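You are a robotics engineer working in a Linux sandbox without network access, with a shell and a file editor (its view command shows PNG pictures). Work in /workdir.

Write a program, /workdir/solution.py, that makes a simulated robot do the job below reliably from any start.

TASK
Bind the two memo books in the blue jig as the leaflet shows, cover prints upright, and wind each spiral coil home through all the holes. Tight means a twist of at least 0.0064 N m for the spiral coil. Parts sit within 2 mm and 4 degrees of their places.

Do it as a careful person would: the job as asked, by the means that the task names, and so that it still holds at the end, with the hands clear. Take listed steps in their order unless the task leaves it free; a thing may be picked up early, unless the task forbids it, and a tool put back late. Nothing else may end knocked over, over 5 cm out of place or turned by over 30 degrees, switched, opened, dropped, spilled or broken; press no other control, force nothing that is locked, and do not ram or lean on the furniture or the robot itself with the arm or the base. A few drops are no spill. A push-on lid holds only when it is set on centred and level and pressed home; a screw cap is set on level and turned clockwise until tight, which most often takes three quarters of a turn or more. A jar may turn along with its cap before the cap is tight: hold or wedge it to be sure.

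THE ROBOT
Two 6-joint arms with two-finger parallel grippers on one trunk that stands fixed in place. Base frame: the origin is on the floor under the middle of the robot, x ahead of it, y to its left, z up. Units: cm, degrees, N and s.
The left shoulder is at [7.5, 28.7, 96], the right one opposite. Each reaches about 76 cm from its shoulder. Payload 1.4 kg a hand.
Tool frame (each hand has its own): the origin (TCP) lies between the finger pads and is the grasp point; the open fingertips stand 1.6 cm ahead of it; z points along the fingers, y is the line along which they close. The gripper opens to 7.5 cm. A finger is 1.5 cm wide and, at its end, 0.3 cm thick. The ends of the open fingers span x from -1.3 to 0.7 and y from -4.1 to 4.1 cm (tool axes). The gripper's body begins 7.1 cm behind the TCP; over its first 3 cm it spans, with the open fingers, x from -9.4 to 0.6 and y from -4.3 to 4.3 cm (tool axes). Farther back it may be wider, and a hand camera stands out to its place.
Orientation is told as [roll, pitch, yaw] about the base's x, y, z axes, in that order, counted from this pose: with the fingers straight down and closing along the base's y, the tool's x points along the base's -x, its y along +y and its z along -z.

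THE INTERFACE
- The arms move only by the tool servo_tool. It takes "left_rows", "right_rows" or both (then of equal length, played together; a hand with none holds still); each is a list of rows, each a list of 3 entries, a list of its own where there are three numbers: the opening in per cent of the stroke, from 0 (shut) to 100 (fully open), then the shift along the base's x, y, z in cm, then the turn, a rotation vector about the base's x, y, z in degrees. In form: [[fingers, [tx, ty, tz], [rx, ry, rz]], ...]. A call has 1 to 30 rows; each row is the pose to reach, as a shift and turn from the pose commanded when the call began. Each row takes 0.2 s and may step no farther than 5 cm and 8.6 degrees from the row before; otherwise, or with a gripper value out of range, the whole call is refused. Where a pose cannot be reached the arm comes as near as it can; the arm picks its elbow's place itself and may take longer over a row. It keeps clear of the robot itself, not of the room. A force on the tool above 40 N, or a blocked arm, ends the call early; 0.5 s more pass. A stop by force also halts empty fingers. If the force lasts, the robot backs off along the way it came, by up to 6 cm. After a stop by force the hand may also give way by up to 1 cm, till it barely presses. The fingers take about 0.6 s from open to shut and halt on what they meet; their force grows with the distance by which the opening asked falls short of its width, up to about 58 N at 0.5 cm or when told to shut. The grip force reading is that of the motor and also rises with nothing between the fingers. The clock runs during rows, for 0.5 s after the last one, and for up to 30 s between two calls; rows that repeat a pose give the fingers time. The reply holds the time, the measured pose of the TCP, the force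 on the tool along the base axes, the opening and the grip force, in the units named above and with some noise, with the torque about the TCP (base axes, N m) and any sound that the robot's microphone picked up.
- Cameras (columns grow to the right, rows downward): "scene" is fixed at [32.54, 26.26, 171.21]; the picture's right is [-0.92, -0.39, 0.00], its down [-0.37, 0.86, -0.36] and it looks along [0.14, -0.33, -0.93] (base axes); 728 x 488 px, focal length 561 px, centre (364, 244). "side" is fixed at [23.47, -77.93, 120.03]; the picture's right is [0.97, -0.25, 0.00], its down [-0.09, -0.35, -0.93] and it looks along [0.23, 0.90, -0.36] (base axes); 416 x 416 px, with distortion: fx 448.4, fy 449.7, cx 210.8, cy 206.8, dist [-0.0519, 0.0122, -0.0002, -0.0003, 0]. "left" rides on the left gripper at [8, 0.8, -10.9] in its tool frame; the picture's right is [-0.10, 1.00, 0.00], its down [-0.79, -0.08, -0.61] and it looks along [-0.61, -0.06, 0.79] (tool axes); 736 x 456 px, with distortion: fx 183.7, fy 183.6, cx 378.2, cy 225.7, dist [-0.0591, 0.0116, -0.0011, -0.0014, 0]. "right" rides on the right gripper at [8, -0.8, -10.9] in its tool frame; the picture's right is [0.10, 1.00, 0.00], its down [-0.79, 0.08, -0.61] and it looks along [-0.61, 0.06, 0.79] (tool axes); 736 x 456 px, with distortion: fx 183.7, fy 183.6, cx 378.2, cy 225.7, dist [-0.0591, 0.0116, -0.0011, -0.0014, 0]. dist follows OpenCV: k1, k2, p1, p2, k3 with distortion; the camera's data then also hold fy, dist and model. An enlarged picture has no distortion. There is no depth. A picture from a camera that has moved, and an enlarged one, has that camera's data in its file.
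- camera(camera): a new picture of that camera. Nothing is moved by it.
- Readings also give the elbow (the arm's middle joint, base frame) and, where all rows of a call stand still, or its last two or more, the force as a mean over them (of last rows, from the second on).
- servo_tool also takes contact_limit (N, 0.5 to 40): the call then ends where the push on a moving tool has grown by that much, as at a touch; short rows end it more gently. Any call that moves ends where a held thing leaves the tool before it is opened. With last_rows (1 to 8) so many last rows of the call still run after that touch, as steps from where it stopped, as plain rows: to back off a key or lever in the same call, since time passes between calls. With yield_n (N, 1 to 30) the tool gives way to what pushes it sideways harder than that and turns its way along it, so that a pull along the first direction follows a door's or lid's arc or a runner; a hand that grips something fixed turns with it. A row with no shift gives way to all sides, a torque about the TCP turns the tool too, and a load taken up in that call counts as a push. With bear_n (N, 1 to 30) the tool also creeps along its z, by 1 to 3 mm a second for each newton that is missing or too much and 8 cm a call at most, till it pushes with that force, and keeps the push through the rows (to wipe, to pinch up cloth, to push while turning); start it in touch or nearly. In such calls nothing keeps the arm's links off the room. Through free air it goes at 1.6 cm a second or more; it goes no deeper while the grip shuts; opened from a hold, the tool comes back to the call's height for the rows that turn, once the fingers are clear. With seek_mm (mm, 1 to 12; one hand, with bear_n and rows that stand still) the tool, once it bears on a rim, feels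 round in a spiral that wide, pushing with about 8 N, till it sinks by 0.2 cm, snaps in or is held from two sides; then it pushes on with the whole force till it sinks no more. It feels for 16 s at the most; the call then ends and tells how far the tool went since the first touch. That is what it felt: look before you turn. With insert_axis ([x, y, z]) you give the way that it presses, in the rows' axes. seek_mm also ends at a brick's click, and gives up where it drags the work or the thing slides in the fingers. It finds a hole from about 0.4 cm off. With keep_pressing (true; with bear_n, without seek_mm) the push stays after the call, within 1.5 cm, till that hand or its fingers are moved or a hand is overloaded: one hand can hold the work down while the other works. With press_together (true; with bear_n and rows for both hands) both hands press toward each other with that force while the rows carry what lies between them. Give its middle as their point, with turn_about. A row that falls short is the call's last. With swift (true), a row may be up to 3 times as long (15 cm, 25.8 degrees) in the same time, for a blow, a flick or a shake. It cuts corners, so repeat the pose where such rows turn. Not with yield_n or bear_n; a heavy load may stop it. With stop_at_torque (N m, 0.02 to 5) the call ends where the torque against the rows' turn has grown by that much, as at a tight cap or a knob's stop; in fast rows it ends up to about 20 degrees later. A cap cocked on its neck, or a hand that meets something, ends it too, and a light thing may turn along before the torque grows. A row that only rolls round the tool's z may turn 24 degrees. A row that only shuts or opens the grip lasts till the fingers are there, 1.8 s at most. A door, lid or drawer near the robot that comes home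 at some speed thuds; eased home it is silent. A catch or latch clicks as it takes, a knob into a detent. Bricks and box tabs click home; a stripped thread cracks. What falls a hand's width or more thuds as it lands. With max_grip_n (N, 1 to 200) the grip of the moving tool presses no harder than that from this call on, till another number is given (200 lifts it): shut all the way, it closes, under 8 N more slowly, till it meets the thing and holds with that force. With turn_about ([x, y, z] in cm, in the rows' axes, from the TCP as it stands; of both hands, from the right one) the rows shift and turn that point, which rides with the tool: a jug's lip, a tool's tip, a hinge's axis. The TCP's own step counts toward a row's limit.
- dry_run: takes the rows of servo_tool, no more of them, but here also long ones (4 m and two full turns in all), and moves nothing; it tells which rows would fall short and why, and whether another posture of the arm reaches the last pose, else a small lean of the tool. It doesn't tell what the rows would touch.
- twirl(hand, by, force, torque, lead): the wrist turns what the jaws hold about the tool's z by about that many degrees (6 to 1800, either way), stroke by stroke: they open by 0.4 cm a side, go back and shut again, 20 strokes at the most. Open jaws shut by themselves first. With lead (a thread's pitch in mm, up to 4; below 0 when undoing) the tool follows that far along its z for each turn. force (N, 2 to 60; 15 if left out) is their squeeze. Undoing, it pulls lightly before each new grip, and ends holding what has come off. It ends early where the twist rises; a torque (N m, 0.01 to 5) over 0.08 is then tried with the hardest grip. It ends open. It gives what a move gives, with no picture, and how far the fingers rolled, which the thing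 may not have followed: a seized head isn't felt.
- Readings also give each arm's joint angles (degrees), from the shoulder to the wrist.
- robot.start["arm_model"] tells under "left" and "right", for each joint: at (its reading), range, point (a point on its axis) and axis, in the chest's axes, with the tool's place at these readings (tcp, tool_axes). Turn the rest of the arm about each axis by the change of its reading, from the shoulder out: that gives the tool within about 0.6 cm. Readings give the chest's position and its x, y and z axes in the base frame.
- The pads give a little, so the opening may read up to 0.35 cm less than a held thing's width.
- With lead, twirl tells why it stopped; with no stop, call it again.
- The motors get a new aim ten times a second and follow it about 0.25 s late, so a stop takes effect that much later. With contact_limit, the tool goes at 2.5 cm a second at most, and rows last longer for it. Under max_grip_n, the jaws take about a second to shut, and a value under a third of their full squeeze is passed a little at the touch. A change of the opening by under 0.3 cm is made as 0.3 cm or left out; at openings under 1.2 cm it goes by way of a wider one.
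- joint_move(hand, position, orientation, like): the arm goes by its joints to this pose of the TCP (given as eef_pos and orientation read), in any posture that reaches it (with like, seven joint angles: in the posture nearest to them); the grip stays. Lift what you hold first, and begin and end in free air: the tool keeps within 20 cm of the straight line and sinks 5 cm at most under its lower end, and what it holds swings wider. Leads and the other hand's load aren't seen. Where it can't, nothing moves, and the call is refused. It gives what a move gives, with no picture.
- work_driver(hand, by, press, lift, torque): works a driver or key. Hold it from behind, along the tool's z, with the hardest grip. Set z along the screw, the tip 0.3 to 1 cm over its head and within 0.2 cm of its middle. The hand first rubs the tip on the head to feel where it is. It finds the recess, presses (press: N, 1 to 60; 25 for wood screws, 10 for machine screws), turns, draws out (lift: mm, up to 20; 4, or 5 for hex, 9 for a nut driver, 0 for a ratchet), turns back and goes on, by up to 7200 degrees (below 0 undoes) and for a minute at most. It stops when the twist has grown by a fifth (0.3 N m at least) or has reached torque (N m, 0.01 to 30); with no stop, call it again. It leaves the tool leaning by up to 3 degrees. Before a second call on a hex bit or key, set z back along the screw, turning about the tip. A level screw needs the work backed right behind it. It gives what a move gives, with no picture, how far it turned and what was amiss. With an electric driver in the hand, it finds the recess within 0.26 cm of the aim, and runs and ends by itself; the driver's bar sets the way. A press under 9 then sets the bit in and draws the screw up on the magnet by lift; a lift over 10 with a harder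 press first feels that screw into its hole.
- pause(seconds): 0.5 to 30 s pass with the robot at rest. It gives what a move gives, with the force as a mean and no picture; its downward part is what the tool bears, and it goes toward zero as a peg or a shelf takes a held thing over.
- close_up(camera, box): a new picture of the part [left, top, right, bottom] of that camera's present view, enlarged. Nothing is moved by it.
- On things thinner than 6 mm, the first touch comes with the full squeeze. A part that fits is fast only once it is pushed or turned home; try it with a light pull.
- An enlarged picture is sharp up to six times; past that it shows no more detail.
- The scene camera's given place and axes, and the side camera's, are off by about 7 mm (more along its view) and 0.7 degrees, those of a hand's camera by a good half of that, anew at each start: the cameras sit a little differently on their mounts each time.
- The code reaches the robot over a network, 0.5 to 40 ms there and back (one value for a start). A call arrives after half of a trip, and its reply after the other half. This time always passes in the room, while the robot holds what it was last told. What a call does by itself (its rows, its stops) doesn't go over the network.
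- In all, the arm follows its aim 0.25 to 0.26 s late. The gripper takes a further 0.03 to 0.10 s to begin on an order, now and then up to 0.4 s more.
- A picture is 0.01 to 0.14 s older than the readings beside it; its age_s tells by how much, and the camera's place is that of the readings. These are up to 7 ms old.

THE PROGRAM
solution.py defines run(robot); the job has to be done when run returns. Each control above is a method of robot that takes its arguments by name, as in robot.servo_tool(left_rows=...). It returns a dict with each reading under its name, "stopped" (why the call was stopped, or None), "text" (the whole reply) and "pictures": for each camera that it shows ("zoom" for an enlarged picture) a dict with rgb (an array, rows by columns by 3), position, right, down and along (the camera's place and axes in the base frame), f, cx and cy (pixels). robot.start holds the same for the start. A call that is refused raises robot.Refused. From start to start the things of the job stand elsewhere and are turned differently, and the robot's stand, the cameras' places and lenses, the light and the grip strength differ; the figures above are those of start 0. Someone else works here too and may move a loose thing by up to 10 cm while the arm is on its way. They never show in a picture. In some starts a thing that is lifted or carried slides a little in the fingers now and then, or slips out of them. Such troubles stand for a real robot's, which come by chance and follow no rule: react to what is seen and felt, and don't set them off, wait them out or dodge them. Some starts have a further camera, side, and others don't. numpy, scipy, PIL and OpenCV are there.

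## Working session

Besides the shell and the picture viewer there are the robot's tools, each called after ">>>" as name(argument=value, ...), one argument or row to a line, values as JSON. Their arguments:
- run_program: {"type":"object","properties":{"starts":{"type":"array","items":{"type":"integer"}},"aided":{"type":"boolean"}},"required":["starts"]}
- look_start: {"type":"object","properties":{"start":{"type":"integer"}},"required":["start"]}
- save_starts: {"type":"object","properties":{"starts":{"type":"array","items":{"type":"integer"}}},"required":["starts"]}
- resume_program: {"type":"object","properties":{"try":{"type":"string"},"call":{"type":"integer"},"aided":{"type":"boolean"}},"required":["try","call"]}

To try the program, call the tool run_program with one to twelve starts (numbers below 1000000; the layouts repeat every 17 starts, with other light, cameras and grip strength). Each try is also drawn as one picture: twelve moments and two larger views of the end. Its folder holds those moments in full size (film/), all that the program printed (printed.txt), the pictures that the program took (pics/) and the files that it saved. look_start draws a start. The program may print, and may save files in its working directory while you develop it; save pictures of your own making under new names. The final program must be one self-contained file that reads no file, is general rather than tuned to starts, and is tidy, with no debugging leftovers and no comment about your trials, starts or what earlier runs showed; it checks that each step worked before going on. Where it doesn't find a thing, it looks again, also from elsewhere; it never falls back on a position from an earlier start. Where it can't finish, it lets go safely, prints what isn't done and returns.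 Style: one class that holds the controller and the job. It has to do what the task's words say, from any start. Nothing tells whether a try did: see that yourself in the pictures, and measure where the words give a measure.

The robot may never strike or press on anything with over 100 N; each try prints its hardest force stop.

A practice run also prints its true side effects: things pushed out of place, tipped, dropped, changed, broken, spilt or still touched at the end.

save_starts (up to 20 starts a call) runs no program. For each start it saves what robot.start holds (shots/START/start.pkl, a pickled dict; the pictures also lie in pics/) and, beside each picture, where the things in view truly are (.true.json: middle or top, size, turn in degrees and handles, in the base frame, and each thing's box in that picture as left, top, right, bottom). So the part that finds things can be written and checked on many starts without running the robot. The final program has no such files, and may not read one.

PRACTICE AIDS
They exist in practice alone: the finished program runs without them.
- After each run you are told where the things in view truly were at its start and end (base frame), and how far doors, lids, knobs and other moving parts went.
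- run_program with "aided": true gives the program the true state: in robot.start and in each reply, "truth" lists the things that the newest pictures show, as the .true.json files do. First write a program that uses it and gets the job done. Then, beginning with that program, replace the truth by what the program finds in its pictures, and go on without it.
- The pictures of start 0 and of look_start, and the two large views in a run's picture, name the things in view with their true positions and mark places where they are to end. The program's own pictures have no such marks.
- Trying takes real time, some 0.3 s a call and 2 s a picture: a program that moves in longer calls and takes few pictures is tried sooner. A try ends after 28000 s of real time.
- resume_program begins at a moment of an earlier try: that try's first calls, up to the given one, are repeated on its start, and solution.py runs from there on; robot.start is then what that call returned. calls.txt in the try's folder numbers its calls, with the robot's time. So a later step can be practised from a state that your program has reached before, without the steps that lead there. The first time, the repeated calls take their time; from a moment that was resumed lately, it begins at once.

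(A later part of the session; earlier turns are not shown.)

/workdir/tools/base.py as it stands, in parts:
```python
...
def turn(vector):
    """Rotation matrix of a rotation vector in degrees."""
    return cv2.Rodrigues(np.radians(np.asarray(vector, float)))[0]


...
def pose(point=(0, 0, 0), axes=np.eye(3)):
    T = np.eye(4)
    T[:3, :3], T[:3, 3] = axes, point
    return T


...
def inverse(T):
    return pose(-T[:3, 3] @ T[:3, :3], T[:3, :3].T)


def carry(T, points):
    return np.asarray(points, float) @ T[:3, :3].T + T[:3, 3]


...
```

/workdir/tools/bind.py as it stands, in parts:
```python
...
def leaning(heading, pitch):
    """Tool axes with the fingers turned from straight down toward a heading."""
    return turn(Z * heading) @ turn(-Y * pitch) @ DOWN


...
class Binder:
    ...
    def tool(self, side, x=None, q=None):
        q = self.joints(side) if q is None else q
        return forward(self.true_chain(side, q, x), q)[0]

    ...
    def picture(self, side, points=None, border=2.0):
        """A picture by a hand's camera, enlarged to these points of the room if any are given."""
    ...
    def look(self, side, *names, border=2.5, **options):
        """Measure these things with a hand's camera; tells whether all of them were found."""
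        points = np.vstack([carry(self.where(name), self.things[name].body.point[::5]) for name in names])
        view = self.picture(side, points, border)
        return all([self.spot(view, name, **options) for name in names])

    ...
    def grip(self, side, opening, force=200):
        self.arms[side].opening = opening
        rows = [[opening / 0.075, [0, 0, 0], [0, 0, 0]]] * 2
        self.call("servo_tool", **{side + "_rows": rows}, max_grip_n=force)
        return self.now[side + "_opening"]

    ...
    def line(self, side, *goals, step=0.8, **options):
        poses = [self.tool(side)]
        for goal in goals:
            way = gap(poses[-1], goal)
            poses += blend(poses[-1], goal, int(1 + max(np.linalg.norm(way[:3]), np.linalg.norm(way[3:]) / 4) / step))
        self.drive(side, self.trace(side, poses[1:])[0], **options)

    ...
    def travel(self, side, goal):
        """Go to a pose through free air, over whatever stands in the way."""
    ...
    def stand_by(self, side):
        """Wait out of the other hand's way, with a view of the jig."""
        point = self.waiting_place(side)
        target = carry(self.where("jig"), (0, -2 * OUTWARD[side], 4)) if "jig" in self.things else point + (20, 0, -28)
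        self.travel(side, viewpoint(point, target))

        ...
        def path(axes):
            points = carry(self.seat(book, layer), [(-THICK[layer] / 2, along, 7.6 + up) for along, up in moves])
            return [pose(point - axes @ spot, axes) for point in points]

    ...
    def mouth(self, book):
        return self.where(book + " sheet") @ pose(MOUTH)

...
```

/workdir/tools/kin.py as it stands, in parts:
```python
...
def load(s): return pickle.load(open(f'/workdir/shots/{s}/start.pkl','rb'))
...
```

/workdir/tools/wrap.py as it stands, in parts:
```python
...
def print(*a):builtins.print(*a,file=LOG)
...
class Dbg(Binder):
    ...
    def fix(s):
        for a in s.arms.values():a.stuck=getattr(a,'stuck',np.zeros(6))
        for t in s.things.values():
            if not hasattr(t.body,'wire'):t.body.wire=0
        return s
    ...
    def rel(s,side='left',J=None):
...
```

```bash
cd /workdir; sed -n 471,931p tools/bind.py
```

```text
        grasp, tilt = self.plan_sheet(side, layer)
        self.grip(side, 2.4)

        def goal(up):
            return shifted(self.where(name) @ slot(layer) @ grasp, up * Z)

        self.travel(side, goal(5))
        self.loosen(name, [0.2, 0.2, 0, 0, 0, 1])
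        self.confirm(side, name)
        self.line(side, goal(2.6))
        self.confirm(side, name)
        self.line(side, goal(0), step=0.6)
        self.home_in(side, goal(0), within=0.2, tries=3)
        held = inverse(self.tool(side)) @ self.where(name) @ slot(layer)
        self.mark("closing", side)
        width = self.grip(side, 0, 25)
        self.note("width", width, "held", gap(inverse(grasp), held))
        if not THICK[layer] - 0.17 < width < THICK[layer] + 0.15:
            self.doubted.add(name)
            raise RuntimeError("the %s hand has missed its sheet" % side)
        normal, along = Y * np.sign(held[1, 0]), unit(held[:3, 1] * (1, 0, 1))
        held = pose(held[:3, 3] * (1, 0, 1), np.c_[normal, along, np.cross(normal, along)])
        self.expect(side + " load", solid([sheet_part(side, layer)]), held, [0.05, 0.15, 0.15, 1, 0.7, 0.7], side,
                    width=width, slides=[0.02, 0.6, 0.6, 5, 0.2, 0.2], source=(name, slot(layer)), tilt=tilt)
        self.things[name].body = solid(rack_parts(side, layer + 1))
        self.line(side, shifted(self.tool(side), 4 * Z), step=0.6)
        self.mark("lifted", side)

    def mark(self, *a):
        pass

    def fingertip(self, side, layer, axes, offset, front, along, up):
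        """The tool's pose with the fingers' ends, offset toward the jig's back, at a point before a sheet's seat."""
        point = carry(self.seat(side, layer), (-front, along, up))
        return pose(point - axes @ (Y * OUTWARD[side] * offset + 1.6 * Z), axes)

    def set_sheet(self, side, layer):
        """Lower the held sheet into the trough, leaning forward, and tip it back against the others."""
        load, thick = side + " load", THICK[layer]
        tilt = self.things[load].tilt

        def goal(front, up, along=-0.05):
            """The tool's pose with the sheet's rear lower edge so far from its seat."""
            edge = self.seat(side, layer) @ pose((thick / 2 - front, along, up), turn(Y * (tilt - LEAN))) @ pose(-X * thick / 2)
            return edge @ inverse(self.where(load)) @ self.tool(side)

        slant = np.radians(LEAN - tilt)
        free = 1.24 - sum(THICK[:layer]) - thick / np.cos(slant)
        floor = max(thick * np.sin(slant), 0.64 - free / np.tan(slant))
        self.travel(side, goal(1.5, 5.5))
        self.look(side, "jig")
        self.check_load(side, OTHER[side])
        for left in (2, 1, 0):
            self.line(side, goal(0.7, 3.6))
            self.check_load(side, OTHER[side])
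            self.look(side, "jig", load)
            self.mark("over", side)
            self.home_in(side, goal(0.35, 3.3), point=(inverse(self.tool(side)) @ self.where(load))[:3, 3])
            self.line(side, goal(0.05, 2.6), goal(-0.1, 1.8, -0.25), goal(-0.15, floor + 0.1, -0.3), step=0.3)
            self.check_load(side, OTHER[side])
            miss = gap(self.seat(side, layer), self.where(load))
            self.note("down", miss, "floor", floor)
            if abs(miss[1]) < 0.4 and miss[2] < floor + 0.6 and abs(miss[3]) < 3.5:
                break
            self.line(side, shifted(self.tool(side), 3.5 * Z))
            if not left:
                raise RuntimeError("a sheet doesn't go down into the %s trough" % side)
        self.line(side, goal(-0.15, floor - 0.15, -0.3), step=0.3)
        self.mark("down", side)
        axes = self.tool(side)[:3, :3]
        along = (inverse(self.seat(side, layer)) @ self.tool(side) @ pose(1.6 * Z))[1, 3]
        self.grip(side, 1.25)
        del self.things[load]
        self.laid[side] = layer + 1
        arc = [(thick / 2 + r * np.sin(a), r * np.cos(a))
               for a, r in zip(np.linspace(slant, np.arcsin((1.4 - thick) / 6.7), 4)[1:], (6.2, 6.5, 6.7))]
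        self.line(side, *[self.fingertip(side, layer, axes, -0.62, front, along, up)
                          for front, up in arc + [(0.9 - thick / 2, 7.8), (1.5, 9.3)]], step=0.5)
        self.mark("laid", side)

    def press_sheet(self, side, layer):
        """Press a sheet flat against the back wall with the shut fingers."""
        axes, face = turn(-Y * 14) @ leaning(-90 * OUTWARD[side], 28), THICK[layer] / 2 - 0.3
        self.grip(side, 0, 25)

        def at(front, up):
            return self.fingertip(side, layer, axes, 0.3, front, 0, up)

        self.travel(side, at(2.2, 9))
        self.look(side, "jig")
        self.line(side, at(1.1, 3.4), step=1)
        self.line(side, at(face, 3.2), at(face, 2.9), step=0.3)
        self.line(side, at(1.3, 3.4), at(2.2, 9.5), step=1)
        self.mark("pressed", side)

    def touch_up(self, book, spot, options, moves):
        """Lead a spot of the shut fingers through points (along, up) of a book's upper front edge.

        The options are (cost, hand, tool axes)."""
        layer = self.laid[book] - 1
        moves = [np.add(moves[0], (0, 2.3)), *moves, np.add(moves[-1], (0, 2.3))]

        def path(axes):
            points = carry(self.seat(book, layer), [(-THICK[layer] / 2, along, 7.6 + up) for along, up in moves])
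            return [pose(point - axes @ spot, axes) for point in points]

        hardship = {side: self.hardship(side, 0, ["jig", "left sheet", "right sheet", OTHER[side] + " hand"]) for side in SIDES}
        cost, side, axes = cheapest(options, lambda side, axes: hardship[side](path(axes), 1.2))
        self.note("touch", cost, side, moves)
        self.stand_by(OTHER[side])
        self.grip(side, 0, 25)
        self.travel(side, path(axes)[0])
        self.look(side, "jig")
        self.home_in(side, shifted(path(axes)[0], -0.5 * Z), spot)
        self.line(side, *path(axes)[1:], step=0.3)
        self.stand_by(side)

    def shove_sheets(self, book, way, start, end, up=0):
        """Push a book's sheets along the trough, by their upper corner."""
        options = [(lean / 20 + abs(heading) / 20, side, leaning(heading, lean))
                   for side in SIDES for lean in (15, 25, 35, 45) for heading in (0, -20 * OUTWARD[side])]
        self.touch_up(book, (-0.3, 0.4 * way, 0.7), options, [(start, up), (end, up), (end - 0.7 * way, up)])

    def tap_sheet(self, book, along, up):
        """Push a book's front sheet down by its upper edge."""
        options = [(tilt / 10, book, turn(-Y * tilt) @ leaning(-90 * OUTWARD[book], 28)) for tilt in (0, 7, 14, 21)]
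        self.touch_up(book, (0.49, 0, 1.6), options, [(along, up + 0.3), (along, -0.6), (along, 0.5)])

    def sheet_error(self, side, book):
        """How far the front sheet of a book is from its seat: along the trough, and upward at its two ends."""
        name, layer = book + " sheet", self.laid[book] - 1
        seat = inverse(self.where("jig")) @ self.seat(book, layer) @ pose((-0.04, -0.03, 0.04), turn(Y * 0.6))
        view = self.picture(side, carry(self.trough(book), box((-2, 1), (-2, 15), (-2, 10))), 1)
        self.spot(view, "jig")
        self.expect(name, solid([sheet_part(book, layer)], 0.15), seat, [0.06, 0.5, 0.4, 3, 0.7, 0.3], "jig")
        if not self.spot(view, name, least=0.5):
            return None
        ends = carry(inverse(self.where("jig") @ seat) @ self.where(name), [(0, -6.35, 0), (0, 6.35, 0)])
        return ends[:, 1].mean(), *ends[:, 2]

    def lay(self, side, layer):
        """Bring a sheet from its rack to its seat."""
        if self.laid[side] == layer:
            if side + " load" not in self.things:
                self.fetch_sheet(side, layer)
            self.set_sheet(side, layer)
        self.press_sheet(side, layer)
        for limit in (0.13, 0.15, 0.18, 0.2, 0.2):
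            self.stand_by(side)
            error = self.sheet_error(side, side) or self.sheet_error(OTHER[side], side)
            self.note("error", side, layer, np.array(error or 9.))
            if error is None:
                break
            along, low, high = error
            if along < limit and max(low, high) < limit + 0.04:
                return
            if low > 1.2:
                self.shove_sheets(side, 1, along - 6.4, -5.2, low)
            else:
                self.shove_sheets(side, -1, 6.9 + max(0, along), 6)
            self.press_sheet(side, layer)
            if max(low, high) > limit:
                self.tap_sheet(side, 3 * np.clip((high - low) / max(low, high), -1, 1), max(low, high))
        raise RuntimeError("a sheet of the %s book isn't in its seat" % side)

    # ------------------------------------------------------------ the coils

    def plan_coil(self, book, peg):
        """The hand, its grasp on the coil and its heading over the book that suit both the peg and the book."""
        foot, mouth = self.where("peg board") @ pose((0, peg, 1.2)), self.where(book + " sheet") @ pose(MOUTH)
        others = [y for y in self.pegged if y != peg]
        self.pegged, both = others, self.pegged
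        hardship = {side: self.hardship(side, 3.6) for side in SIDES}
        self.pegged = both

        def grasp(lean, height, heading):
            return pose(height * Z, leaning(heading, lean)) @ pose(-0.3 * Z)

        def at_peg(side, lean, height, heading):
            T = pose(foot[:3, 3]) @ grasp(lean, height, heading)
            return hardship[side]([T, T @ pose(-4 * Z), shifted(T, 5 * Z)], 1.3)

        def at_book(side, lean, height, heading):
            return hardship[side]([mouth @ pose(up * Z) @ grasp(lean, height, heading) for up in (-0.3, 3)], 1.2)

        def both_places(*hold):
            headings = [(abs(heading) / 90, *hold, heading) for heading in range(-90, 91, 15)]
            found[hold] = cheapest(headings, at_peg), cheapest([(2 * c, *rest) for c, *rest in headings], at_book)
            return found[hold][0][0] + found[hold][1][0]

        found = {}
        cost, *hold = cheapest([((side != book) / 2 + (lean - 40) / 25 + (height - 3.2) / 2, side, lean, height)
                                for side in SIDES for lean in (40, 50, 60, 68) for height in (3.2, 4.4, 6)], both_places)
        pick, enter = (option[-1] for option in found[tuple(hold)])
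        self.note("plan coil", cost, hold, pick, enter)
        return hold[0], inverse(foot) @ pose(foot[:3, 3]) @ grasp(*hold[1:], pick), enter

    def find_ends(self, view, name, low, high):
        """Find where a coil begins on its screw line, between two heights."""
        heights, count = np.arange(low, high + WIRE_LENGTH, PITCH / 40), round(WIRE_LENGTH / PITCH * 40)
        C = inverse(self.camera(view.side))
        others = [(body, C @ at, 0.08) for body, at in self.scenery([name])]
        evidence = wire_evidence(view, C @ self.where(name), heights, others)
        score = np.convolve(evidence, np.ones(count), "valid")
        best = np.flatnonzero(score > score.max() - 1)
        self.note_ends(view, C @ self.where(name), heights, others, evidence, heights[best], score.max())
        self.things[name].body = coil(np.clip(self.things[name].body.foot, *heights[best[[0, -1]]] - 0.08))
        return self.things[name].body.foot

    def foot(self, name):
        return self.where(name) @ pose(self.things[name].body.foot * Z)

    def fetch_coil(self, book):
        if "peg board" in self.doubted:
            self.find_board()
        peg = max(self.pegged, key=lambda y: OUTWARD[book] * self.where("peg board")[1, 1] * y)
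        side, grasp, heading = self.plan_coil(book, peg)
        foot = pose((0, peg, 1.2))

        def goal():
            return pose(self.foot("coil")[:3, 3], self.where("peg board")[:3, :3]) @ grasp

        self.grip(side, 3.6)
        self.travel(side, shifted(self.where("peg board") @ foot @ grasp @ pose(-4.5 * Z), 3 * Z))
        self.loosen("peg board", [0.5, 0.5, 0, 0, 0, 2])
        self.confirm(side, "peg board")
        self.expect("coil", coil(), foot, [0.12, 0.12, 0.3, 1, 1, 0.01], "peg board")
        self.confirm(side, "peg board", "coil", border=1.5)
        self.things["coil"].body = body = coil(0.2 - self.x[self.slots["coil"]][2])
        self.line(side, goal() @ pose(-3 * Z))
        self.confirm(side, "peg board", "coil", border=1.5)
        self.line(side, goal(), step=0.5)
        self.look(side, "coil", border=1.5)
        self.home_in(side, goal())
        held = inverse(self.tool(side)) @ self.where("coil")
        del self.things["coil"]
        width = self.grip(side, 0, 20)
        self.note("width", width, "foot", body.foot)
        if abs(width - 1.72) > 0.25:
            self.doubted.add("peg board")
            raise RuntimeError("the %s hand has missed its coil" % side)
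        self.pegged.remove(peg)
        self.expect(side + " load", body, held, [0.15, 0.15, 0.1, 1.5, 1.5, 0.01], side,
                    width=1.4, slides=[0.1, 0.1, 0.1, 1, 1, 0], source=("peg board", foot), heading=heading)
        self.line(side, shifted(self.tool(side), 4.5 * Z), step=0.5)
        self.look(side, side + " load", border=1.5)
        self.mark("picked", side)

    def watch(self, side, target):
        """Put a hand where its camera sees a point of the jig from the hand's own side."""
        hardship = self.hardship(side, None)

        def place(angle, away, up):
            return viewpoint(target + turn(Z * OUTWARD[side] * -angle) @ (-away * X) + up * Z, target, 22)

        cost, *best = cheapest([(abs(angle - 72) / 30 + (away - 12) / 8 + (up - 8) / 8, angle, away, up) for angle in (72, 60, 48, 36)
                                for away in (12, 16, 21) for up in (8, 12, 17)], lambda *a: hardship([place(*a)], 4))
        self.note("watch", cost, best)
        self.travel(side, place(*best))

    def mouth(self, book):
        return self.where(book + " sheet") @ pose(MOUTH)

    def enter_coil(self, book, side):
        """Set the held coil on the book's edge, again and again, until it has caught in the top hole."""
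        load, cover = side + " load", book + " sheet"

        def held():
            return inverse(self.tool(side)) @ self.foot(load)

        def over(up):
            spin = self.things[load].heading - np.degrees(np.arctan2(held()[2, 1], held()[2, 0]))
            return self.mouth(book) @ pose(up * Z, turn(Z * spin)) @ inverse(held())

        def tip():
            """The coil's tip as seen from the mouth, and how the joints move it."""
            point, frame = held()[:3, 3], inverse(self.mouth(book))
            return slopes(lambda q: carry(frame @ self.tool(side, q=q), point), self.joints(side))

        def aim(spot):
            """Set the wrist so that the shoulder alone will bring the tip down on a spot."""
            for k in range(8):
                at, J = tip()
                sideways = J[:2] - np.outer(J[:2, 1], J[2]) / J[2, 1]
                miss = spot - at[:2] + J[:2, 1] * at[2] / J[2, 1]
                change = np.zeros(6)
                change[3:5] = np.linalg.solve(sideways[:, 3:5], miss)
                change *= np.linalg.norm(sideways * change, axis=0) > 0.07
                if not change.any() or k == 7:
                    break
                if at[2] + J[2] @ change < 0.15:
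                    nod(0.5 - J[2] @ change, 0.25)
                self.drive(side, [self.joints(side) + change], slack=True)
            return k, spot - miss

        def nod(height, short):
            """Raise or lower the tip with the shoulder alone."""
            way = np.sign(height - tip()[0][2])
            for _ in range(4):
                at, J = tip()
                if (height - at[2]) * way > short:
                    self.drive(side, [self.joints(side) + np.eye(6)[1] * (height - at[2]) / J[2, 1]], slack=True)

        def cover_lifted(slid=0.6):
            near = self.picture(side, carry(self.mouth(book), box((-1, 1), (-4, 1), (-3, 3 + tip()[0][2]))), 0.3)
            starts = np.linspace((-0.1, 2.5, 6), (-0.1, 5, 6), 15)
            edge = 6 + reach_of_colour(near, inverse(self.camera(side)) @ self.where(cover), starts, Z)
            self.note("edge", edge)
            if edge > 7.95:
                return True
            self.spot(near, cover), self.spot(near, load)
            self.find_ends(near, load, self.things[load].body.foot - slid, self.things[load].body.foot + slid)
            far = self.picture(OTHER[side], carry(self.mouth(book), box((-1, 1), (-5, 1), (-3, 3))), 0.5)
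            self.spot(far, cover), self.spot(far, load)
            return False

        self.travel(side, over(3))
        self.watch(OTHER[side], self.mouth(book)[:3, 3])
        self.check_load(side, OTHER[side])
        for each in SIDES:
            self.look(each, cover, load)
        self.line(side, over(1.8), step=0.5)
        cover_lifted(1.6)
        self.line(side, over(0.8), step=0.5)
        self.home_in(side, over(0.7), point=held()[:3, 3])
        cover_lifted()
        self.mark("hover", side)
        for spot in SPOTS:
            aimed = aim(np.array(spot))
            nod(-0.35, 0.35)
            self.probe(side, book, aimed, tip()[0])
            nod(0.45, 0.25)
            self.note("up", tip()[0])
            self.loosen(load, [0.05, 0.05, 0.05, 0.5, 0.5, 0])
            if cover_lifted():
                nod(-0.45, 0.25)
                body = self.things[load].body
                place = pose(MOUTH) @ pose((-0.33 - body.foot) * Z, (inverse(self.mouth(book)) @ self.where(load))[:3, :3])
                self.things.pop(load)
                self.expect(book + " coil", body, place, [0.1, 0.1, 0.3, 1, 1, 0.01], cover)
                self.grip(side, 4)
                self.line(side, self.tool(side) @ pose(-3.5 * Z))
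                self.mark("caught", side)
                return
        raise RuntimeError("the coil doesn't catch in the %s book" % book)

    def wind_coil(self, book):
        """Roll the coil down with one finger, then twist it tight."""
        name, cover = book + " coil", book + " sheet"

        def finger(lean, heading, along, off, up):
            """The tool's pose by the lowest corner of its left finger, which is so far off the coil's left side."""
            corner = pose(axes=turn(Z * heading)) @ pose((along, 0.88 + off, up), leaning(0, lean))
            return self.mouth(book) @ corner @ pose((-0.49, -2, -1.6))

        def penalty(side, *slant):
            return hardship[side]([finger(*slant, *at) for at in ((-3, 0.6, 3), (0, 0, 1.4), (3, 0, 0.8))]
                                  + [finger(slant[0], slant[1] + swing, 1.5, 1.1, 0.9) for swing in (-15, 15)], 1.2)

        def depth():
            """How far the coil's tip is down from the top of the book."""
            view = self.picture(side, carry(self.mouth(book), box((-1, 1), (-5, 1), (-8, 10))), 0.5)
            self.loosen(cover, [0.03, 0.05, 0.03, 0.1, 0.3, 0.1])
            self.spot(view, "jig"), self.spot(view, cover), self.spot(view, name)
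            top = (inverse(self.where(name)) @ self.mouth(book))[2, 3]
            return top - self.find_ends(view, name, top - 8, top + 1)

        def twist():
            """Turn the coil in a grip so light that the fingers slide once it is tight."""
            astride = finger(slant[0], slant[1] + 15, 1.5, 1.12, 0.9)
            self.line(side, astride)
            self.look(side, cover, name, border=0.5)
            self.home_in(side, finger(slant[0], slant[1] + 15, 1.5, 1.12, 0.9), tries=3)
            self.note("twist width", self.grip(side, 0, 3))
            hold = inverse(self.mouth(book)) @ self.tool(side)
            self.line(side, *[self.mouth(book) @ pose(-Z * swing / 200, turn(-Z * swing)) @ hold for swing in (10, 20, 30)], step=0.5)
            self.probe2(side, book, 0)
            self.grip(side, 4)

        def stroke(count, press):
            rub = [(0, 0.5, 1.45), (0, -press, 1.4), (2.9, -press, 0.7), (2.9, 0.6, 0.8), (-0.3, 0.6, 1.55)]
            self.line(side, *[finger(*slant, *at) for at in rub * count], step=0.4)

        hardship = {side: self.hardship(side, 4, [cover, name, OTHER[side] + " hand"]) for side in SIDES}
        cost, side, *slant = cheapest([((side != book) / 2 + (lean - 60) / 10 + abs(heading - 10) / 15, side, lean, heading)
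                                       for side in SIDES for lean in (60, 66, 72) for heading in (3, 10, 18, 26)], penalty)
        self.note("plan wind", cost, side, slant)
        self.stand_by(OTHER[side])
        self.grip(side, 4)
        self.travel(side, finger(*slant, -3, 0.6, 3))
        self.look(side, "jig", cover)
        self.line(side, finger(*slant, -0.3, 0.6, 1.55))
        down, press = depth(), 0.35
        while down < HOME - 0.25:
            self.probe2(side, book, down)
            if press > 0.65:
                raise RuntimeError("the coil of the %s book doesn't turn" % book)
            count, before = int(np.clip((HOME + 0.4 - down) / 0.35, 1, 4)), down
            stroke(count, press)
            down = depth()
            press += 0.08 * (down < before + 0.12 * count)
        stroke(2, press)
        self.probe2(side, book, depth())
        self.mark("wound", side)
        twist()
        twist()
        self.line(side, finger(*slant, -0.3, 0.6, 1.55))
        down = depth()
        self.probe2(side, book, down)
        self.line(side, finger(*slant, -3, 0.6, 3))
        self.mark("tight", side)
        if down < HOME - 0.25:
            raise RuntimeError("the coil of the %s book isn't home" % book)

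    def bind(self, book):
        """Bring a coil from its peg into a book, and wind it home."""
        if book + " coil" not in self.things:
            if not self.loaded():
                self.fetch_coil(book)
            self.enter_coil(book, self.loaded()[0])
        self.wind_coil(book)
        for side in SIDES:
            self.stand_by(side)

    # ------------------------------------------------------------ the job

    def loaded(self):
        return [side for side in SIDES if side + " load" in self.things]

    def withdraw(self):
        """After a setback, take the hands away from the work and see what they still hold."""
        self.things.pop("coil", None)
        for side in SIDES:
            load = self.things.get(side + " load")
            if load and self.grip(side, 0, 25) < load.width - 0.045:
                self.doubted.add(load.source[0])
                self.pegged += [load.source[1][1, 3]] if load.body.wire else []
                del self.things[side + " load"]
            if side not in self.loaded():
                self.grip(side, max(2.4, self.now[side + "_opening"]))
            if self.tool(side)[2, 3] < TABLE_TOP + 20:
                self.line(side, shifted(self.tool(side), 5 * Z) @ pose(-2 * Z * (side not in self.loaded())))
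            self.stand_by(side)

    def persist(self, step, *arguments):
        for left in (3, 2, 1, 0):
            try:
                return step(*arguments)
            except RuntimeError as trouble:
                self.note("TROUBLE", trouble)
                self.withdraw()
                if not left:
                    raise

    def work(self):
        steps = [("survey", self.survey)]
        steps += [("sheet", self.lay, side, layer) for layer in range(4) for side in SIDES]
        steps += [("coil", self.bind, book) for book in SIDES]
        for k, (_, *step) in enumerate(steps):
            self.mark(*_.split(), step[1:])
            self.persist(*step)
```

```bash
cd /workdir; cat tools/wrap.py; cat tools/lg.sh; cat tools/fm.py; ls runs/048*; ls runs
```

```text
import pickle, time, os
import bind
from bind import *
np.set_printoptions(precision=2,suppress=True,linewidth=220)
LOG=open('log.txt','w',buffering=1)
import builtins
def print(*a):builtins.print(*a,file=LOG)
KEEP=('arms','things','slots','x','cov','taken','laid','pegged','n','k')
class Dbg(Binder):
    n=0;k=0;cases=False;truthful=False;skew=0;J=None
    def __init__(s,robot,state=None):
        if state is None:super().__init__(robot)
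        else:
            s.robot=robot;s.__dict__.update(pickle.load(open(state,'rb')));s.now.update(robot.start)
    def call(s,name,**a):
        s.n+=1;r=super().call(name,**a)
        if r.get('stopped') or any(w in r['text'] for w in('sound','hear','thud','click','crack','microph')):print('   call',s.n,name,'STOP',r.get('stopped'),r['text'][-200:])
        return r
    def note(s,*a):
        if a[0]=='TROUBLE':builtins.print('call',s.n,*a)
        print('  ',*[np.round(v,2) if isinstance(v,(float,np.floating)) else v for v in a])
    def note_fit(s,view,body,T0,T,hiding,v,G,share,surprise,good):
        s.k+=1;im=((view.rgb/255.)**.75*255).astype('u1')
        if s.cases:pickle.dump(({**view.__dict__,'log':None,'rgb':cv2.imencode('.png',view.rgb)[1]},body,T0,T,hiding,s.search,next((n for n,t in s.things.items() if t.body is body),'other')),open(f'case{s.k:03d}.pkl','wb'))
        for TT,col in((T0,(255,255,0)),(T,(255,0,0) if good else (255,0,255))):
            for u,w in edge_points(view,body,TT,hiding,600 if TT is T else 150)[1]:cv2.circle(im,(int(round(u)),int(round(w))),1,col,-1)
        cv2.putText(im,str(s.k),(5,25),0,.9,(255,255,255),2)
        cv2.imwrite(f'fit{s.k:03d}.jpg',im[...,::-1])
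        name=next((n for n,t in s.things.items() if t.body is body),'other')
        print(f'   fit{s.k} {view.side[0]} {name}',v,'sd',np.sqrt(np.diag(np.linalg.inv(G+np.eye(6)*.05))),f'share {share:.2f} surprise {surprise:.0f}','' if good else 'BAD')
    def save(s):
        pickle.dump({k:v for k,v in s.__dict__.items() if k not in('robot','note_fit')}|{'now':{k:v for k,v in s.now.items() if k!='pictures'}},open(f'state{s.n}.pkl','wb'))
    def mark(s,what,side):
        print(f'== {what} {side} call {s.n} t={s.now["time"]}');s.save()
        if s.truthful and what in('down','laid','pressed','coil'):s.peek(what,side)
    def peek(s,what,side,name='jig'):
        v=s.picture(OTHER[side],carry(s.trough(side),box((-2,1),(-1,15),(0,12))),1)
        cv2.imwrite(f'peek{s.n:03d}_{what}.jpg',v.rgb[...,::-1])
        J=s.where('jig')[:3,3]
        for t in s.now.get('truth',[]):
            if np.abs(np.array(t['centre'][:2])-s.trough(side)[:2,3]-[0,7]).max()<8:print('      truth',t['name'],t['centre'],t.get('yaw'),t.get('tilt'))
    def snap(s,side,name,points,border=1.):
        v=s.picture(side,points,border);cv2.imwrite(name+'.png',v.rgb[...,::-1])
        pickle.dump((v,s.camera(side),s.tool(side),{n:s.where(n) for n in s.things},s.now.get('truth')),open(name+'.pkl','wb'));return v
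    def truth(s,word='coil'):
        for t in s.now.get('truth',[]):
            if word in t['name']:print('      truth',{k:v for k,v in t.items() if k!='box'})
    def fix(s):
        for a in s.arms.values():a.stuck=getattr(a,'stuck',np.zeros(6))
        for t in s.things.values():
            if not hasattr(t.body,'wire'):t.body.wire=0
        return s
    def tr(s,tag,side='left',pic=False):
        if pic:s.peek2(tag,side)
        y=s.trough(side)[1,3]+7;o=''
        for t in s.now.get('truth',[]):
            if abs(t['centre'][1]-y-(6 if 'coil' in t['name'] else 0))<4 and t['centre'][0]>s.trough(side)[0,3]-4 and t['name'] in('spiral coil','front cover','back board'):o+=f" {t['name'][:2]} {t['centre']} {t['yaw']} {t['tilt']}"
        print(tag,s.n,o,'| F',s.now[side+'_ft_force'],'w',s.now[side+'_opening'],s.now[side+'_gripper_force'])
    def peek2(s,tag,side):
        v=s.picture(OTHER[side],carry(s.trough(side),box((-2,1),(8,15),(0,17))),1)
        cv2.imwrite(f'peek{s.n:03d}_{tag}.jpg',v.rgb[...,::-1])
    def rel(s,side='left',J=None):
        if not s.truthful:return ''
        J=np.r_[np.round((s.where('jig')[:2,3]-(2,-.5))/5)*5+(2,-.5),74] if s.J is None else s.J
        """true coil bottom in the true trough frame (assuming it leans as the trough)"""
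        T=pose(J)@station(1 if side=='left' else 0);o=''
        for t in s.now.get('truth',[]):
            c=carry(inverse(T),t['centre'])
            if t['name']=='spiral coil' and abs(c[1]-12.75)<4 and abs(c[0])<4:o+=f"coil {c-4.9*Z} yaw {t['yaw']} tilt {t['tilt']}"
        for t in s.now.get('truth',[]):
            c=carry(inverse(T),t['centre'])
            if t['name'] in('back board','front cover') and abs(c[1]-6.4)<4 and abs(c[0])<4:o+=f" | {t['name'][0]} {c-[0,6.35,3.8]} {t['tilt']}"
        return o
    def tr(s,tag,side='left',hand='left',pic=True):
        if pic:s.peek2(tag,side,hand)
        b=gap(s.trough(side),s.where(hand+' load')) if hand+' load' in s.things else ''
        print(f'{tag:8s}',s.n,s.rel(side),'\n        belief',b,'F',s.now[hand+'_ft_force'],'w',s.now[hand+'_opening'])
    def peek2(s,tag,side,hand='left'):
        v=s.picture(OTHER[hand],carry(s.trough(side),box((-2,1),(10,15),(4,12))),1)
        cv2.imwrite(f'peek{s.n:03d}_{tag}.jpg',v.rgb[...,::-1])
    def at(s,up,az,x=-.62,y=12.8,side='left',hand='left'):
        C=inverse(s.tool(hand))@s.where(hand+' load');f=C[:3,:3].T@Z;az0=np.degrees(np.arctan2(f[1],f[0]))
        return s.trough(side)@pose((x,y,7.6+up),turn(Z*(az-az0)))@inverse(C)
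    def tip(s,hand='left'):return (inverse(s.tool(hand))@s.where(hand+' load'))[:3,3]
    def true(s,name,side='left',hand='left',pic=True):
        if pic:s.picture(hand,carry(s.trough(side),box((-2,1),(0,15),(0,12))),1)
        T=pose(s.J)@station(1 if side=='left' else 0)
        for t in s.now.get('truth',[]):
            c=carry(inverse(T),t['centre'])
            if t['name']==name and abs(c[0])<4 and abs(c[1]-(12.75 if 'coil' in name else 6.4))<4:
                return np.r_[c-([0,0,4.9] if 'coil' in name else [0,6.35,3.8]),t['yaw'],t['tilt']]
        return np.zeros(5)*np.nan
    offsets=[(0,0),(-.12,0),(0,.12),(.12,0),(0,-.12),(0,0),(-.12,.12),(.12,.12),(.12,-.12),(-.12,-.12),(-.24,0),(.24,0),(0,.24),(0,-.24)]
    def probe(s,side,book,aimed,tip):
        if s.truthful:s.picture(OTHER[side],carry(s.trough(book),box((-2,1),(10,15),(4,12))),1)
        print('   peck',s.n,'tries',aimed[0],'landing',aimed[1],'bottom',tip,s.rel(book))
    def probe2(s,side,book,down):
        if s.truthful and down==0:s.picture(side,carry(s.trough(book),box((-2,1),(10,15),(4,12))),1)
        print('   wind',s.n,'down %.2f'%down,s.rel(book))
    def note_ends(s,view,place,heights,others,evidence,best,score):
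        s.k+=1;pickle.dump((view,place,heights,others,s.now.get('truth')),open(f'ends{s.k:03d}.pkl','wb'));im=((view.rgb/255.)**.75*255).astype('u1')
        for p,k,h in zip(project(view,carry(place,helix(heights))),evidence,heights):
            if k:cv2.circle(im,tuple(np.round(p).clip(-9,999).astype(int).tolist()),1,(0,255,0) if k>0 else (255,0,0) if k<-.2 else (0,0,255),-1)
        cv2.imwrite(f'fit{s.k:03d}.jpg',im[...,::-1]);print(f'   ends{s.k}',best[[0,-1]],'score %.0f'%score)
#!/bin/bash
# lg.sh run : short log
cat /workdir/runs/$1*/log.txt | grep -v -e '   fit.*[0-9] $' -e travel -e resid | cut -c1-${2:-200}
import sys,glob,cv2,numpy as np
# fm.py run cols scale pattern|numbers...
run=sorted(glob.glob(f'/workdir/runs/{sys.argv[1]}*'))[0];cols=int(sys.argv[2]);sc=float(sys.argv[3]);fs=[]
for a in sys.argv[4:]:
    if a.replace('-','').isdigit():
        r=[int(v) for v in a.split('-')];fs+=[f'{run}/fit{k:03d}.jpg' for k in range(r[0],r[-1]+1)]
    else:fs+=sorted(glob.glob(f'{run}/{a}'))
M=[]
for f in fs:
    im=cv2.imread(f)
    if im is None:continue
    k=min(736/im.shape[1],456/im.shape[0])*sc;im=cv2.resize(im,None,fx=k,fy=k,interpolation=cv2.INTER_AREA)
    m=np.zeros((int(456*sc)+2,int(736*sc)+2,3),'u1');m[:im.shape[0],:im.shape[1]]=im;M.append(m)
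M+=[M[0]*0]*(-len(M)%cols)
cv2.imwrite('/workdir/v/a.png',np.vstack([np.hstack(M[i:i+cols]) for i in range(0,len(M),cols)]))
calls.txt
case387.pkl
case388.pkl
case389.pkl
case390.pkl
film
film.png
fit387.jpg
fit388.jpg
fit389.jpg
fit390.jpg
log.txt
pics
printed.txt
solution.py
w778.pkl
w778.png
w780.pkl
w780.png
w782.pkl
w782.png
w784.pkl
w784.png
w786.pkl
w786.png
w788.pkl
w788.png
w790.pkl
w790.png
w792.pkl
w792.png
w794.pkl
w794.png
w796.pkl
w796.png
w798.pkl
w798.png
w800.pkl
w800.png
w802.pkl
w802.png
w804.pkl
w804.png
w806.pkl
w806.png
w808.pkl
w808.png
w810.pkl
w810.png
w812.pkl
w812.png
w814.pkl
w814.png
w816.pkl
w816.png
w818.pkl
w818.png
002_start0
003_start2
004_start2
005_start13
006_start9
007_start10
007_start4
007_start9
008_start2
009_start2
010_start2
011_start10
012_start10
013_start10
014_start10
015_start10
016_start10
017_start10
018_start10
019_start10
020_start10
021_start10
022_start10
023_start10
024_start10
025_start10
026_start10
027_start10
028_start10
029_start10
030_start10
031_start10
032_start10
032_start4
033_start10
034_start10
035_start10
036_start10
037_start10
038_start0
038_start15
039_start10
040_start10
041_start1
042_start1
042_start3
043_start3
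044_start3
045_start3
046_start3
047_start3
048_start3
```

```bash
cd /workdir; python3 tools/fm.py 048 4 0.55 'w778.png' 'w780.png' 'w782.png' 'w784.png' 'w808.png' 'w810.png' 'w812.png' 'w814.png'; cat runs/048*/log.txt | grep fit
```

```text
   fit387 r jig [ 0.39 -0.38  0.28  0.16 -0.03 -0.32] sd [0.02 0.02 0.02 0.14 0.51 0.12] share 0.38 surprise 2 
   fit388 r right sheet [ 0.01  0.05  0.06 -0.05  0.06  0.1 ] sd [0.11 0.08 0.02 0.35 1.17 2.55] share 0.85 surprise 3 
   fit389 r right sheet [ 0.04  0.13  0.16  0.11 -0.07  0.16] sd [0.13 0.13 0.02 0.36 1.32 3.26] share 0.78 surprise 2 
   fit390 r right coil [ 0.05  0.    0.02 -0.12 -0.1  -0.03] sd [0.06 0.02 0.02 0.34 0.68 4.47] share 0.62 surprise 0 
```

View /workdir/v/a.png

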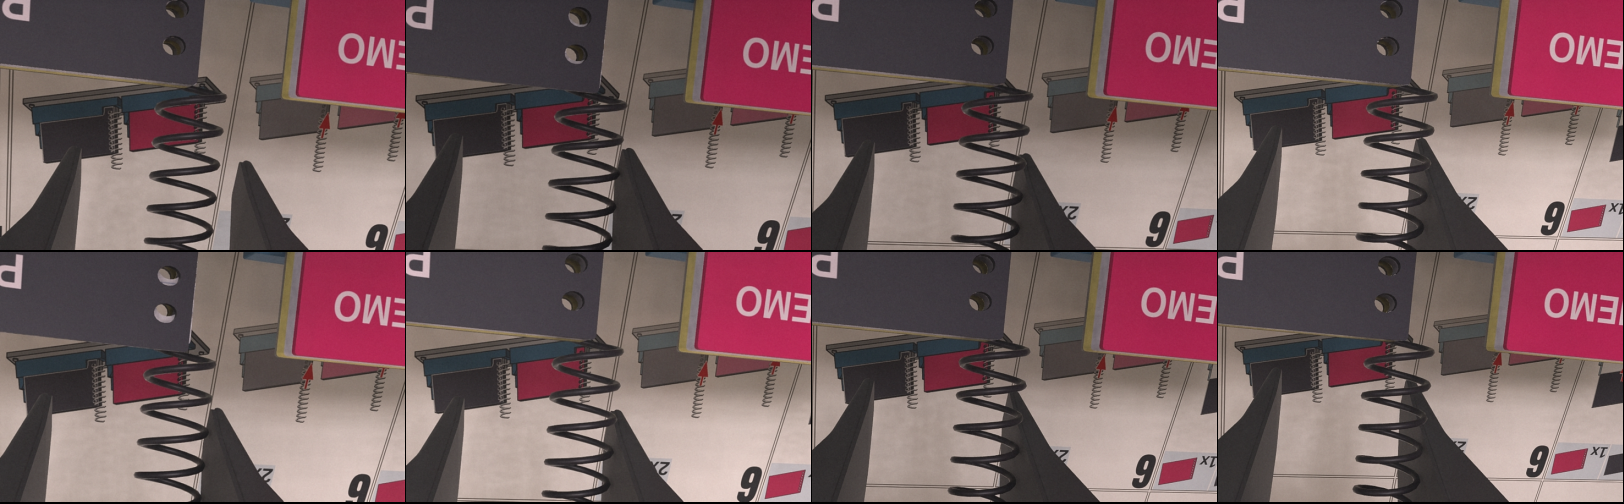

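```bash
cd /workdir; grep -e 'wind' -e 'error' -e twist runs/046*/log.txt | cut -c1-200; cat runs/048*/printed.txt | tail -30 | cut -c1-400; python3 - <<'E'
import pickle,sys
sys.path.insert(0,'tools')
v,c,t,w,truth=pickle.load(open('runs/048_start3/w818.pkl','rb'))
for x in truth: print({k:v for k,v in x.items() if k!='box'})
E
```

```text
   error right 3 [0.14 0.28 0.55]
   error right 3 [0.14 0.26 0.54]
   error right 3 [0.14 0.25 0.53]
   error right 3 [ 0.04 -0.07 -0.08]
   plan wind 0.0 left [60, 10]
   wind 608 down 0.35 
   wind 613 down 1.33 
   wind 618 down 2.57 
   wind 623 down 3.87 
   wind 628 down 5.24 
   wind 633 down 6.34 
   wind 640 down 7.08 
   twist width 1.71
   wind 644 down 0.00 
   twist width 1.68
   wind 650 down 0.00 
   wind 653 down 7.13 
   plan wind 0.9 right [60, 10]
   wind 777 down 0.33 
   wind 782 down 0.82 
   wind 787 down 0.81 
   wind 792 down 0.81 
   wind 797 down 0.97 
   wind 802 down 1.33 
   plan wind 0.9 right [60, 10]
   wind 813 down 1.33 
   wind 818 down 1.71 
   wind 823 down 1.79 
   wind 828 down 1.90 
   wind 833 down 2.21 
   plan wind 0.9 right [60, 10]
   wind 844 down 2.22 
   wind 849 down 2.62 
   wind 854 down 2.70 
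   wind 859 down 2.85 
   wind 864 down 3.21 
   plan wind 0.91 right [60, 10]
   wind 875 down 3.21 
   wind 880 down 3.46 
   wind 885 down 3.49 
   wind 890 down 3.57 
   wind 895 down 3.70 
{'name': 'back board', 'centre': [52.4, 17.0, 79.3], 'size': [12.7, 0.2, 7.6], 'yaw': -90.0, 'tilt': 15, 'foot_top_z': [75.7, 83.0]}
{'name': 'squared block', 'centre': [52.1, 17.0, 79.4], 'size': [12.7, 0.4, 7.6], 'yaw': -90.0, 'tilt': 15, 'foot_top_z': [75.7, 83.1]}
{'name': 'ruled block', 'centre': [51.7, 17.0, 79.5], 'size': [12.7, 0.4, 7.6], 'yaw': -90.0, 'tilt': 15, 'foot_top_z': [75.8, 83.2]}
{'name': 'front cover', 'centre': [51.4, 17.0, 79.6], 'size': [12.7, 0.2, 7.6], 'yaw': -90.0, 'tilt': 15, 'foot_top_z': [75.9, 83.3]}
{'name': 'back board', 'centre': [52.4, 1.6, 79.3], 'size': [12.7, 0.2, 7.6], 'yaw': -90.0, 'tilt': 15, 'foot_top_z': [75.7, 83.0]}
{'name': 'squared block', 'centre': [52.1, 1.6, 79.4], 'size': [12.7, 0.4, 7.6], 'yaw': -90.0, 'tilt': 15, 'foot_top_z': [75.7, 83.1]}
{'name': 'ruled block', 'centre': [51.7, 1.6, 79.5], 'size': [12.7, 0.4, 7.6], 'yaw': -90.0, 'tilt': 15, 'foot_top_z': [75.8, 83.2]}
{'name': 'front cover', 'centre': [51.4, 1.6, 79.6], 'size': [12.7, 0.2, 7.6], 'yaw': -90.0, 'tilt': 16, 'foot_top_z': [75.9, 83.3]}
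{'name': 'spiral coil', 'centre': [52.3, 23.4, 81.0], 'size': [1.8, 1.8, 9.8], 'yaw': -90.0, 'tilt': 15, 'foot_top_z': [76.0, 85.9]}
{'name': 'spiral coil', 'centre': [54.1, 8.0, 87.4], 'size': [1.8, 1.8, 9.8], 'yaw': -106.0, 'tilt': 16, 'foot_top_z': [82.4, 92.4]}
{'name': 'leaflet', 'centre': [70.2, 13.4, 87.3], 'size': [42.0, 19.3, 26.5], 'yaw': -89.0, 'tilt': 0, 'foot_top_z': [74.0, 100.5]}
{'name': 'peg board', 'centre': [34.2, 6.5, 76.1], 'size': [14.0, 5.0, 4.2], 'yaw': -119.0, 'tilt': 0, 'foot_top_z': [74.0, 78.2]}
{'name': 'sheet rack', 'centre': [41.1, -11.3, 75.3], 'size': [10.0, 13.8, 2.6], 'yaw': -63.0, 'tilt': 0, 'foot_top_z': [74.0, 76.6]}
{'name': 'sheet rack', 'centre': [38.6, 24.8, 75.3], 'size': [10.0, 13.8, 2.6], 'yaw': -103.0, 'tilt': 0, 'foot_top_z': [74.0, 76.6]}
{'name': 'parts bin', 'centre': [12.0, 64.0, 109.3], 'size': [15.0, 23.5, 12.5], 'yaw': 0.0, 'tilt': 0, 'foot_top_z': [103.1, 115.6], 'handles': [[12.0, 52.6, 109.5]]}
```

```bash
cd /workdir; cat > solution.py <<'E'
import sys; sys.path.insert(0,'/workdir/tools')
from wrap import *
def run(robot):
    d=Dbg(robot,'/workdir/runs/046_start3/state771.pkl').fix();d.truthful=True
    s='right';book='right';cover='right sheet';name='right coil'
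    P=Record(lean=60,heading=10)
    def finger(along,off,up):
        return d.mouth(book)@pose(axes=turn(Z*P.heading))@pose((along,.88+off,up),leaning(0,P.lean))@pose((-.49,-2,-1.6))
    def at():return carry(inverse(d.mouth(book)@pose(axes=turn(Z*P.heading)))@d.tool(s),(.49,2,1.6))-(0,.88,0)
    def yaw():
        d.picture(s,carry(d.mouth(book),box((-2,2),(-2,2),(-1,3))),.5);return d.rel(book)[:48]
    d.stand_by('left');d.grip(s,4);d.travel(s,finger(-3,.6,3));d.look(s,'jig',cover);d.line(s,finger(-.3,.6,1.55));d.look(s,cover,name)
    print(yaw())
    for P.heading,P.lean in((10,60),(26,60),(42,60),(42,75),(10,75)):
      d.line(s,finger(-1.5,.8,2.2));d.look(s,cover,name)
      d.line(s,finger(-.3,.6,1.55))
      for press in(.2,.4,.65,.9):
        d.line(s,*[finger(*p) for p in [(0,.5,1.45),(0,-press,1.4),(2.9,-press,.7)]],step=.4);a=at();F=d.now['right_ft_force'];y=yaw()
        d.line(s,*[finger(*p) for p in [(2.9,.6,.8),(-.3,.6,1.55)]],step=.4)
        print(d.n,P.heading,P.lean,press,a,F,y)
E
```

```text
(no output)
```

>>> resume_program(
  try="046_start3",
  call=771,
  aided=true,
)

```text
start 3: the program ran to its end; ended at 1396 s after 82 calls; force stops 0; side effects: none; picture: runs/049_start3/film.png
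truly, at the start (base frame, cm): back board middle [43.8, 23.6, 78.4], turned -103.0 degrees; squared block middle [40.3, 24.5, 78.4], turned -103.0 degrees; ruled block middle [36.8, 25.3, 78.4], turned -103.0 degrees; front cover middle [33.3, 26.1, 78.4], turned -103.0 degrees; back board middle [45.8, -8.8, 78.4], turned -63.0 degrees; squared block middle [42.6, -10.5, 78.4], turned -63.0 degrees; ruled block middle [39.4, -12.1, 78.4], turned -63.0 degrees; front cover middle [36.2, -13.8, 78.4], turned -63.0 degrees; spiral coil middle [36.0, 10.2, 80.1], turned -119.0 degrees; spiral coil middle [32.2, 3.2, 80.1], turned -119.0 degrees; sheet rack middle [38.5, 24.8, 75.3], turned -103.0 degrees; peg board middle [34.1, 6.7, 76.1], turned -119.0 degrees; type galley middle [41.5, -65.5, 74.4], turned -90.0 degrees; sheet rack middle [41.0, -11.3, 75.3], turned -63.0 degrees; leaflet middle [70.2, 13.4, 87.3], turned -89.0 degrees
truly, at the end (base frame, cm): back board middle [52.4, 17.0, 79.3], turned -90.0 degrees; squared block middle [52.1, 17.0, 79.4], turned -90.0 degrees; ruled block middle [51.7, 17.0, 79.5], turned -90.0 degrees; front cover middle [51.4, 17.0, 79.6], turned -90.0 degrees; back board middle [52.3, 1.6, 79.3], turned -90.0 degrees; squared block middle [52.1, 1.6, 79.4], turned -90.0 degrees; ruled block middle [51.7, 1.6, 79.5], turned -90.0 degrees; front cover middle [51.4, 1.6, 79.6], turned -90.0 degrees; spiral coil middle [52.3, 23.4, 81.0], turned -90.0 degrees; spiral coil middle [53.1, 8.0, 83.8], turned 101.0 degrees; leaflet middle [70.2, 13.4, 87.3], turned -89.0 degrees; peg board middle [34.2, 6.5, 76.1], turned -119.0 degrees; sheet rack middle [41.1, -11.3, 75.3], turned -63.0 degrees; sheet rack middle [38.6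, 24.8, 75.3], turned -103.0 degrees; parts bin middle [12.0, 64.0, 109.3], turned 0.0 degrees
```

```bash
cd /workdir; cat runs/049*/log.txt | grep -v travel | cut -c1-180
```

```text
   fit387 r jig [ 0.39 -0.38  0.28  0.16  0.02 -0.29] sd [0.02 0.02 0.02 0.14 0.5  0.12] share 0.35 surprise 2 
   fit388 r right sheet [ 0.02  0.05  0.07 -0.01  0.05  0.12] sd [0.11 0.08 0.02 0.35 1.13 2.56] share 0.87 surprise 3 
   fit389 r right sheet [-0.08  0.09  0.03 -0.1   0.41  0.06] sd [0.13 0.12 0.02 0.32 0.85 2.97] share 0.82 surprise 3 
   fit390 r right coil [ 0.03  0.    0.03 -0.13 -0.25 -0.03] sd [0.06 0.02 0.02 0.35 0.67 4.47] share 0.63 surprise 0 
coil [-0.65 12.85  7.3 ] yaw -75.0 tilt 16 | b [
   fit391 r right sheet [ 0.21 -0.04  0.04  0.05  0.    0.09] sd [0.21 0.14 0.03 0.56 1.39 3.9 ] share 0.66 surprise 12 
   fit392 r right coil [-0.17  0.27  0.04 -0.22 -0.13  0.19] sd [0.06 0.02 0.02 0.37 0.71 4.47] share 0.61 surprise 29 
784 10 60 0.2 [ 2.91 -0.22  0.79] [-8.8, -6.0, -0.5] coil [-0.65 12.75  7.3 ] yaw -76.0 tilt 15 | b [
787 10 60 0.4 [ 2.9  -0.21  0.85] [-8.1, -6.3, 0.6] coil [-0.62 12.75  7.2 ] yaw -98.0 tilt 16 | b [
790 10 60 0.65 [ 2.89 -0.26  0.99] [-8.6, -6.8, 0.3] coil [-0.5  12.75  7.13] yaw -154.0 tilt 16 | b 
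793 10 60 0.9 [ 2.82 -0.33  1.08] [-7.4, -5.9, -0.1] coil [-0.57 12.65  7.01] yaw 112.0 tilt 16 | b [
   fit393 r right sheet [ 0.03 -0.04  0.12  0.2   0.2  -0.07] sd [0.08 0.12 0.01 0.36 0.81 2.6 ] share 0.85 surprise 1 
   fit394 r right coil [ 0.14 -0.12 -0.04  0.52  0.31 -0.01] sd [0.06 0.03 0.02 0.4  0.66 4.47] share 0.66 surprise 12 
799 26 60 0.2 [ 2.99 -0.15  0.85] [-8.0, -5.7, -0.3] coil [-0.55 12.75  6.91] yaw 99.0 tilt 16 | b [-
802 26 60 0.4 [ 2.99 -0.16  0.93] [-7.5, -5.1, 0.8] coil [-0.52 12.75  6.81] yaw 61.0 tilt 16 | b [-
805 26 60 0.65 [ 2.92 -0.22  0.96] [-7.7, -5.8, 0.9] coil [-0.56 12.75  6.6 ] yaw -57.0 tilt 16 | b [
808 26 60 0.9 [ 2.92 -0.26  1.14] [-8.0, -4.3, 0.9] coil [-0.51 12.65  6.4 ] yaw -173.0 tilt 17 | b 
   fit395 r right sheet [-0.01  0.08  0.13 -0.02  0.07  0.13] sd [0.18 0.04 0.04 0.37 0.77 2.05] share 0.68 surprise 1 
   fit396 r right coil [ 0.1  -0.06 -0.03  0.24  0.28 -0.  ] sd [0.05 0.04 0.02 0.55 0.64 4.47] share 0.62 surprise 5 
814 42 60 0.2 [2.89 0.09 0.91] [-8.5, -5.7, 0.6] coil [-0.51 12.75  5.99] yaw 77.0 tilt 16 | b [-
817 42 60 0.4 [3.   0.07 1.06] [-7.8, -5.6, 0.9] coil [-0.5  12.75  5.58] yaw -89.0 tilt 16 | b [
820 42 60 0.65 [ 2.99 -0.04  1.02] [-8.2, -5.0, 0.9] coil [-0.49 12.75  5.17] yaw 90.0 tilt 17 | b [-
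823 42 60 0.9 [ 2.95 -0.2   1.05] [-8.1, -4.6, 0.8] coil [-0.49 12.75  4.75] yaw -101.0 tilt 17 | b 
   fit397 r right sheet [-0.54  0.18  0.18  0.32  0.39  0.64] sd [0.12 0.06 0.02 0.25 0.74 1.41] share 0.69 surprise 8 
   fit398 r right coil [ 0.35 -0.26  0.08  0.44  0.03 -0.53] sd [0.07 0.05 0.03 0.58 0.62 4.47] share 0.56 surprise 56 
829 42 75 0.2 [ 2.99 -0.15  0.86] [-4.4, -4.2, 1.0] coil [-0.58 12.75  4.73] yaw -102.0 tilt 16 | b 
832 42 75 0.4 [ 2.99 -0.34  1.  ] [-6.0, -5.1, 1.6] coil [-0.56 12.75  4.63] yaw -157.0 tilt 16 | b 
835 42 75 0.65 [ 3.03 -0.35  1.1 ] [-5.4, -4.9, 2.8] coil [-0.57 12.75  4.32] yaw 108.0 tilt 16 | b [
838 42 75 0.9 [ 2.97 -0.39  1.11] [-5.9, -3.9, 1.5] coil [-0.59 12.75  4.  ] yaw -52.0 tilt 17 | b [
   fit399 r right sheet [ 0.06 -0.24  0.14 -0.28  0.39 -0.09] sd [0.17 0.11 0.02 0.3  0.77 3.11] share 0.79 surprise 2 
   fit400 r right coil [ 0.01 -0.01 -0.01  0.04 -0.09 -0.06] sd [0.08 0.02 0.03 0.39 0.72 4.47] share 0.51 surprise 0 
844 10 75 0.2 [ 2.95 -0.18  0.69] [-6.1, -4.5, 0.8] coil [-0.59 12.85  4.  ] yaw -53.0 tilt 16 | b [
847 10 75 0.4 [ 3.02 -0.29  0.84] [-5.8, -5.0, 0.9] coil [-0.57 12.75  3.9 ] yaw -70.0 tilt 16 | b [
850 10 75 0.65 [ 2.76 -0.29  0.81] [-5.9, -4.5, 1.6] coil [-0.64 12.75  3.78] yaw -151.0 tilt 16 | b 
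853 10 75 0.9 [ 2.9  -0.33  1.06] [-5.6, -3.0, 1.3] coil [-0.59 12.75  3.59] yaw 101.0 tilt 16 | b [
```

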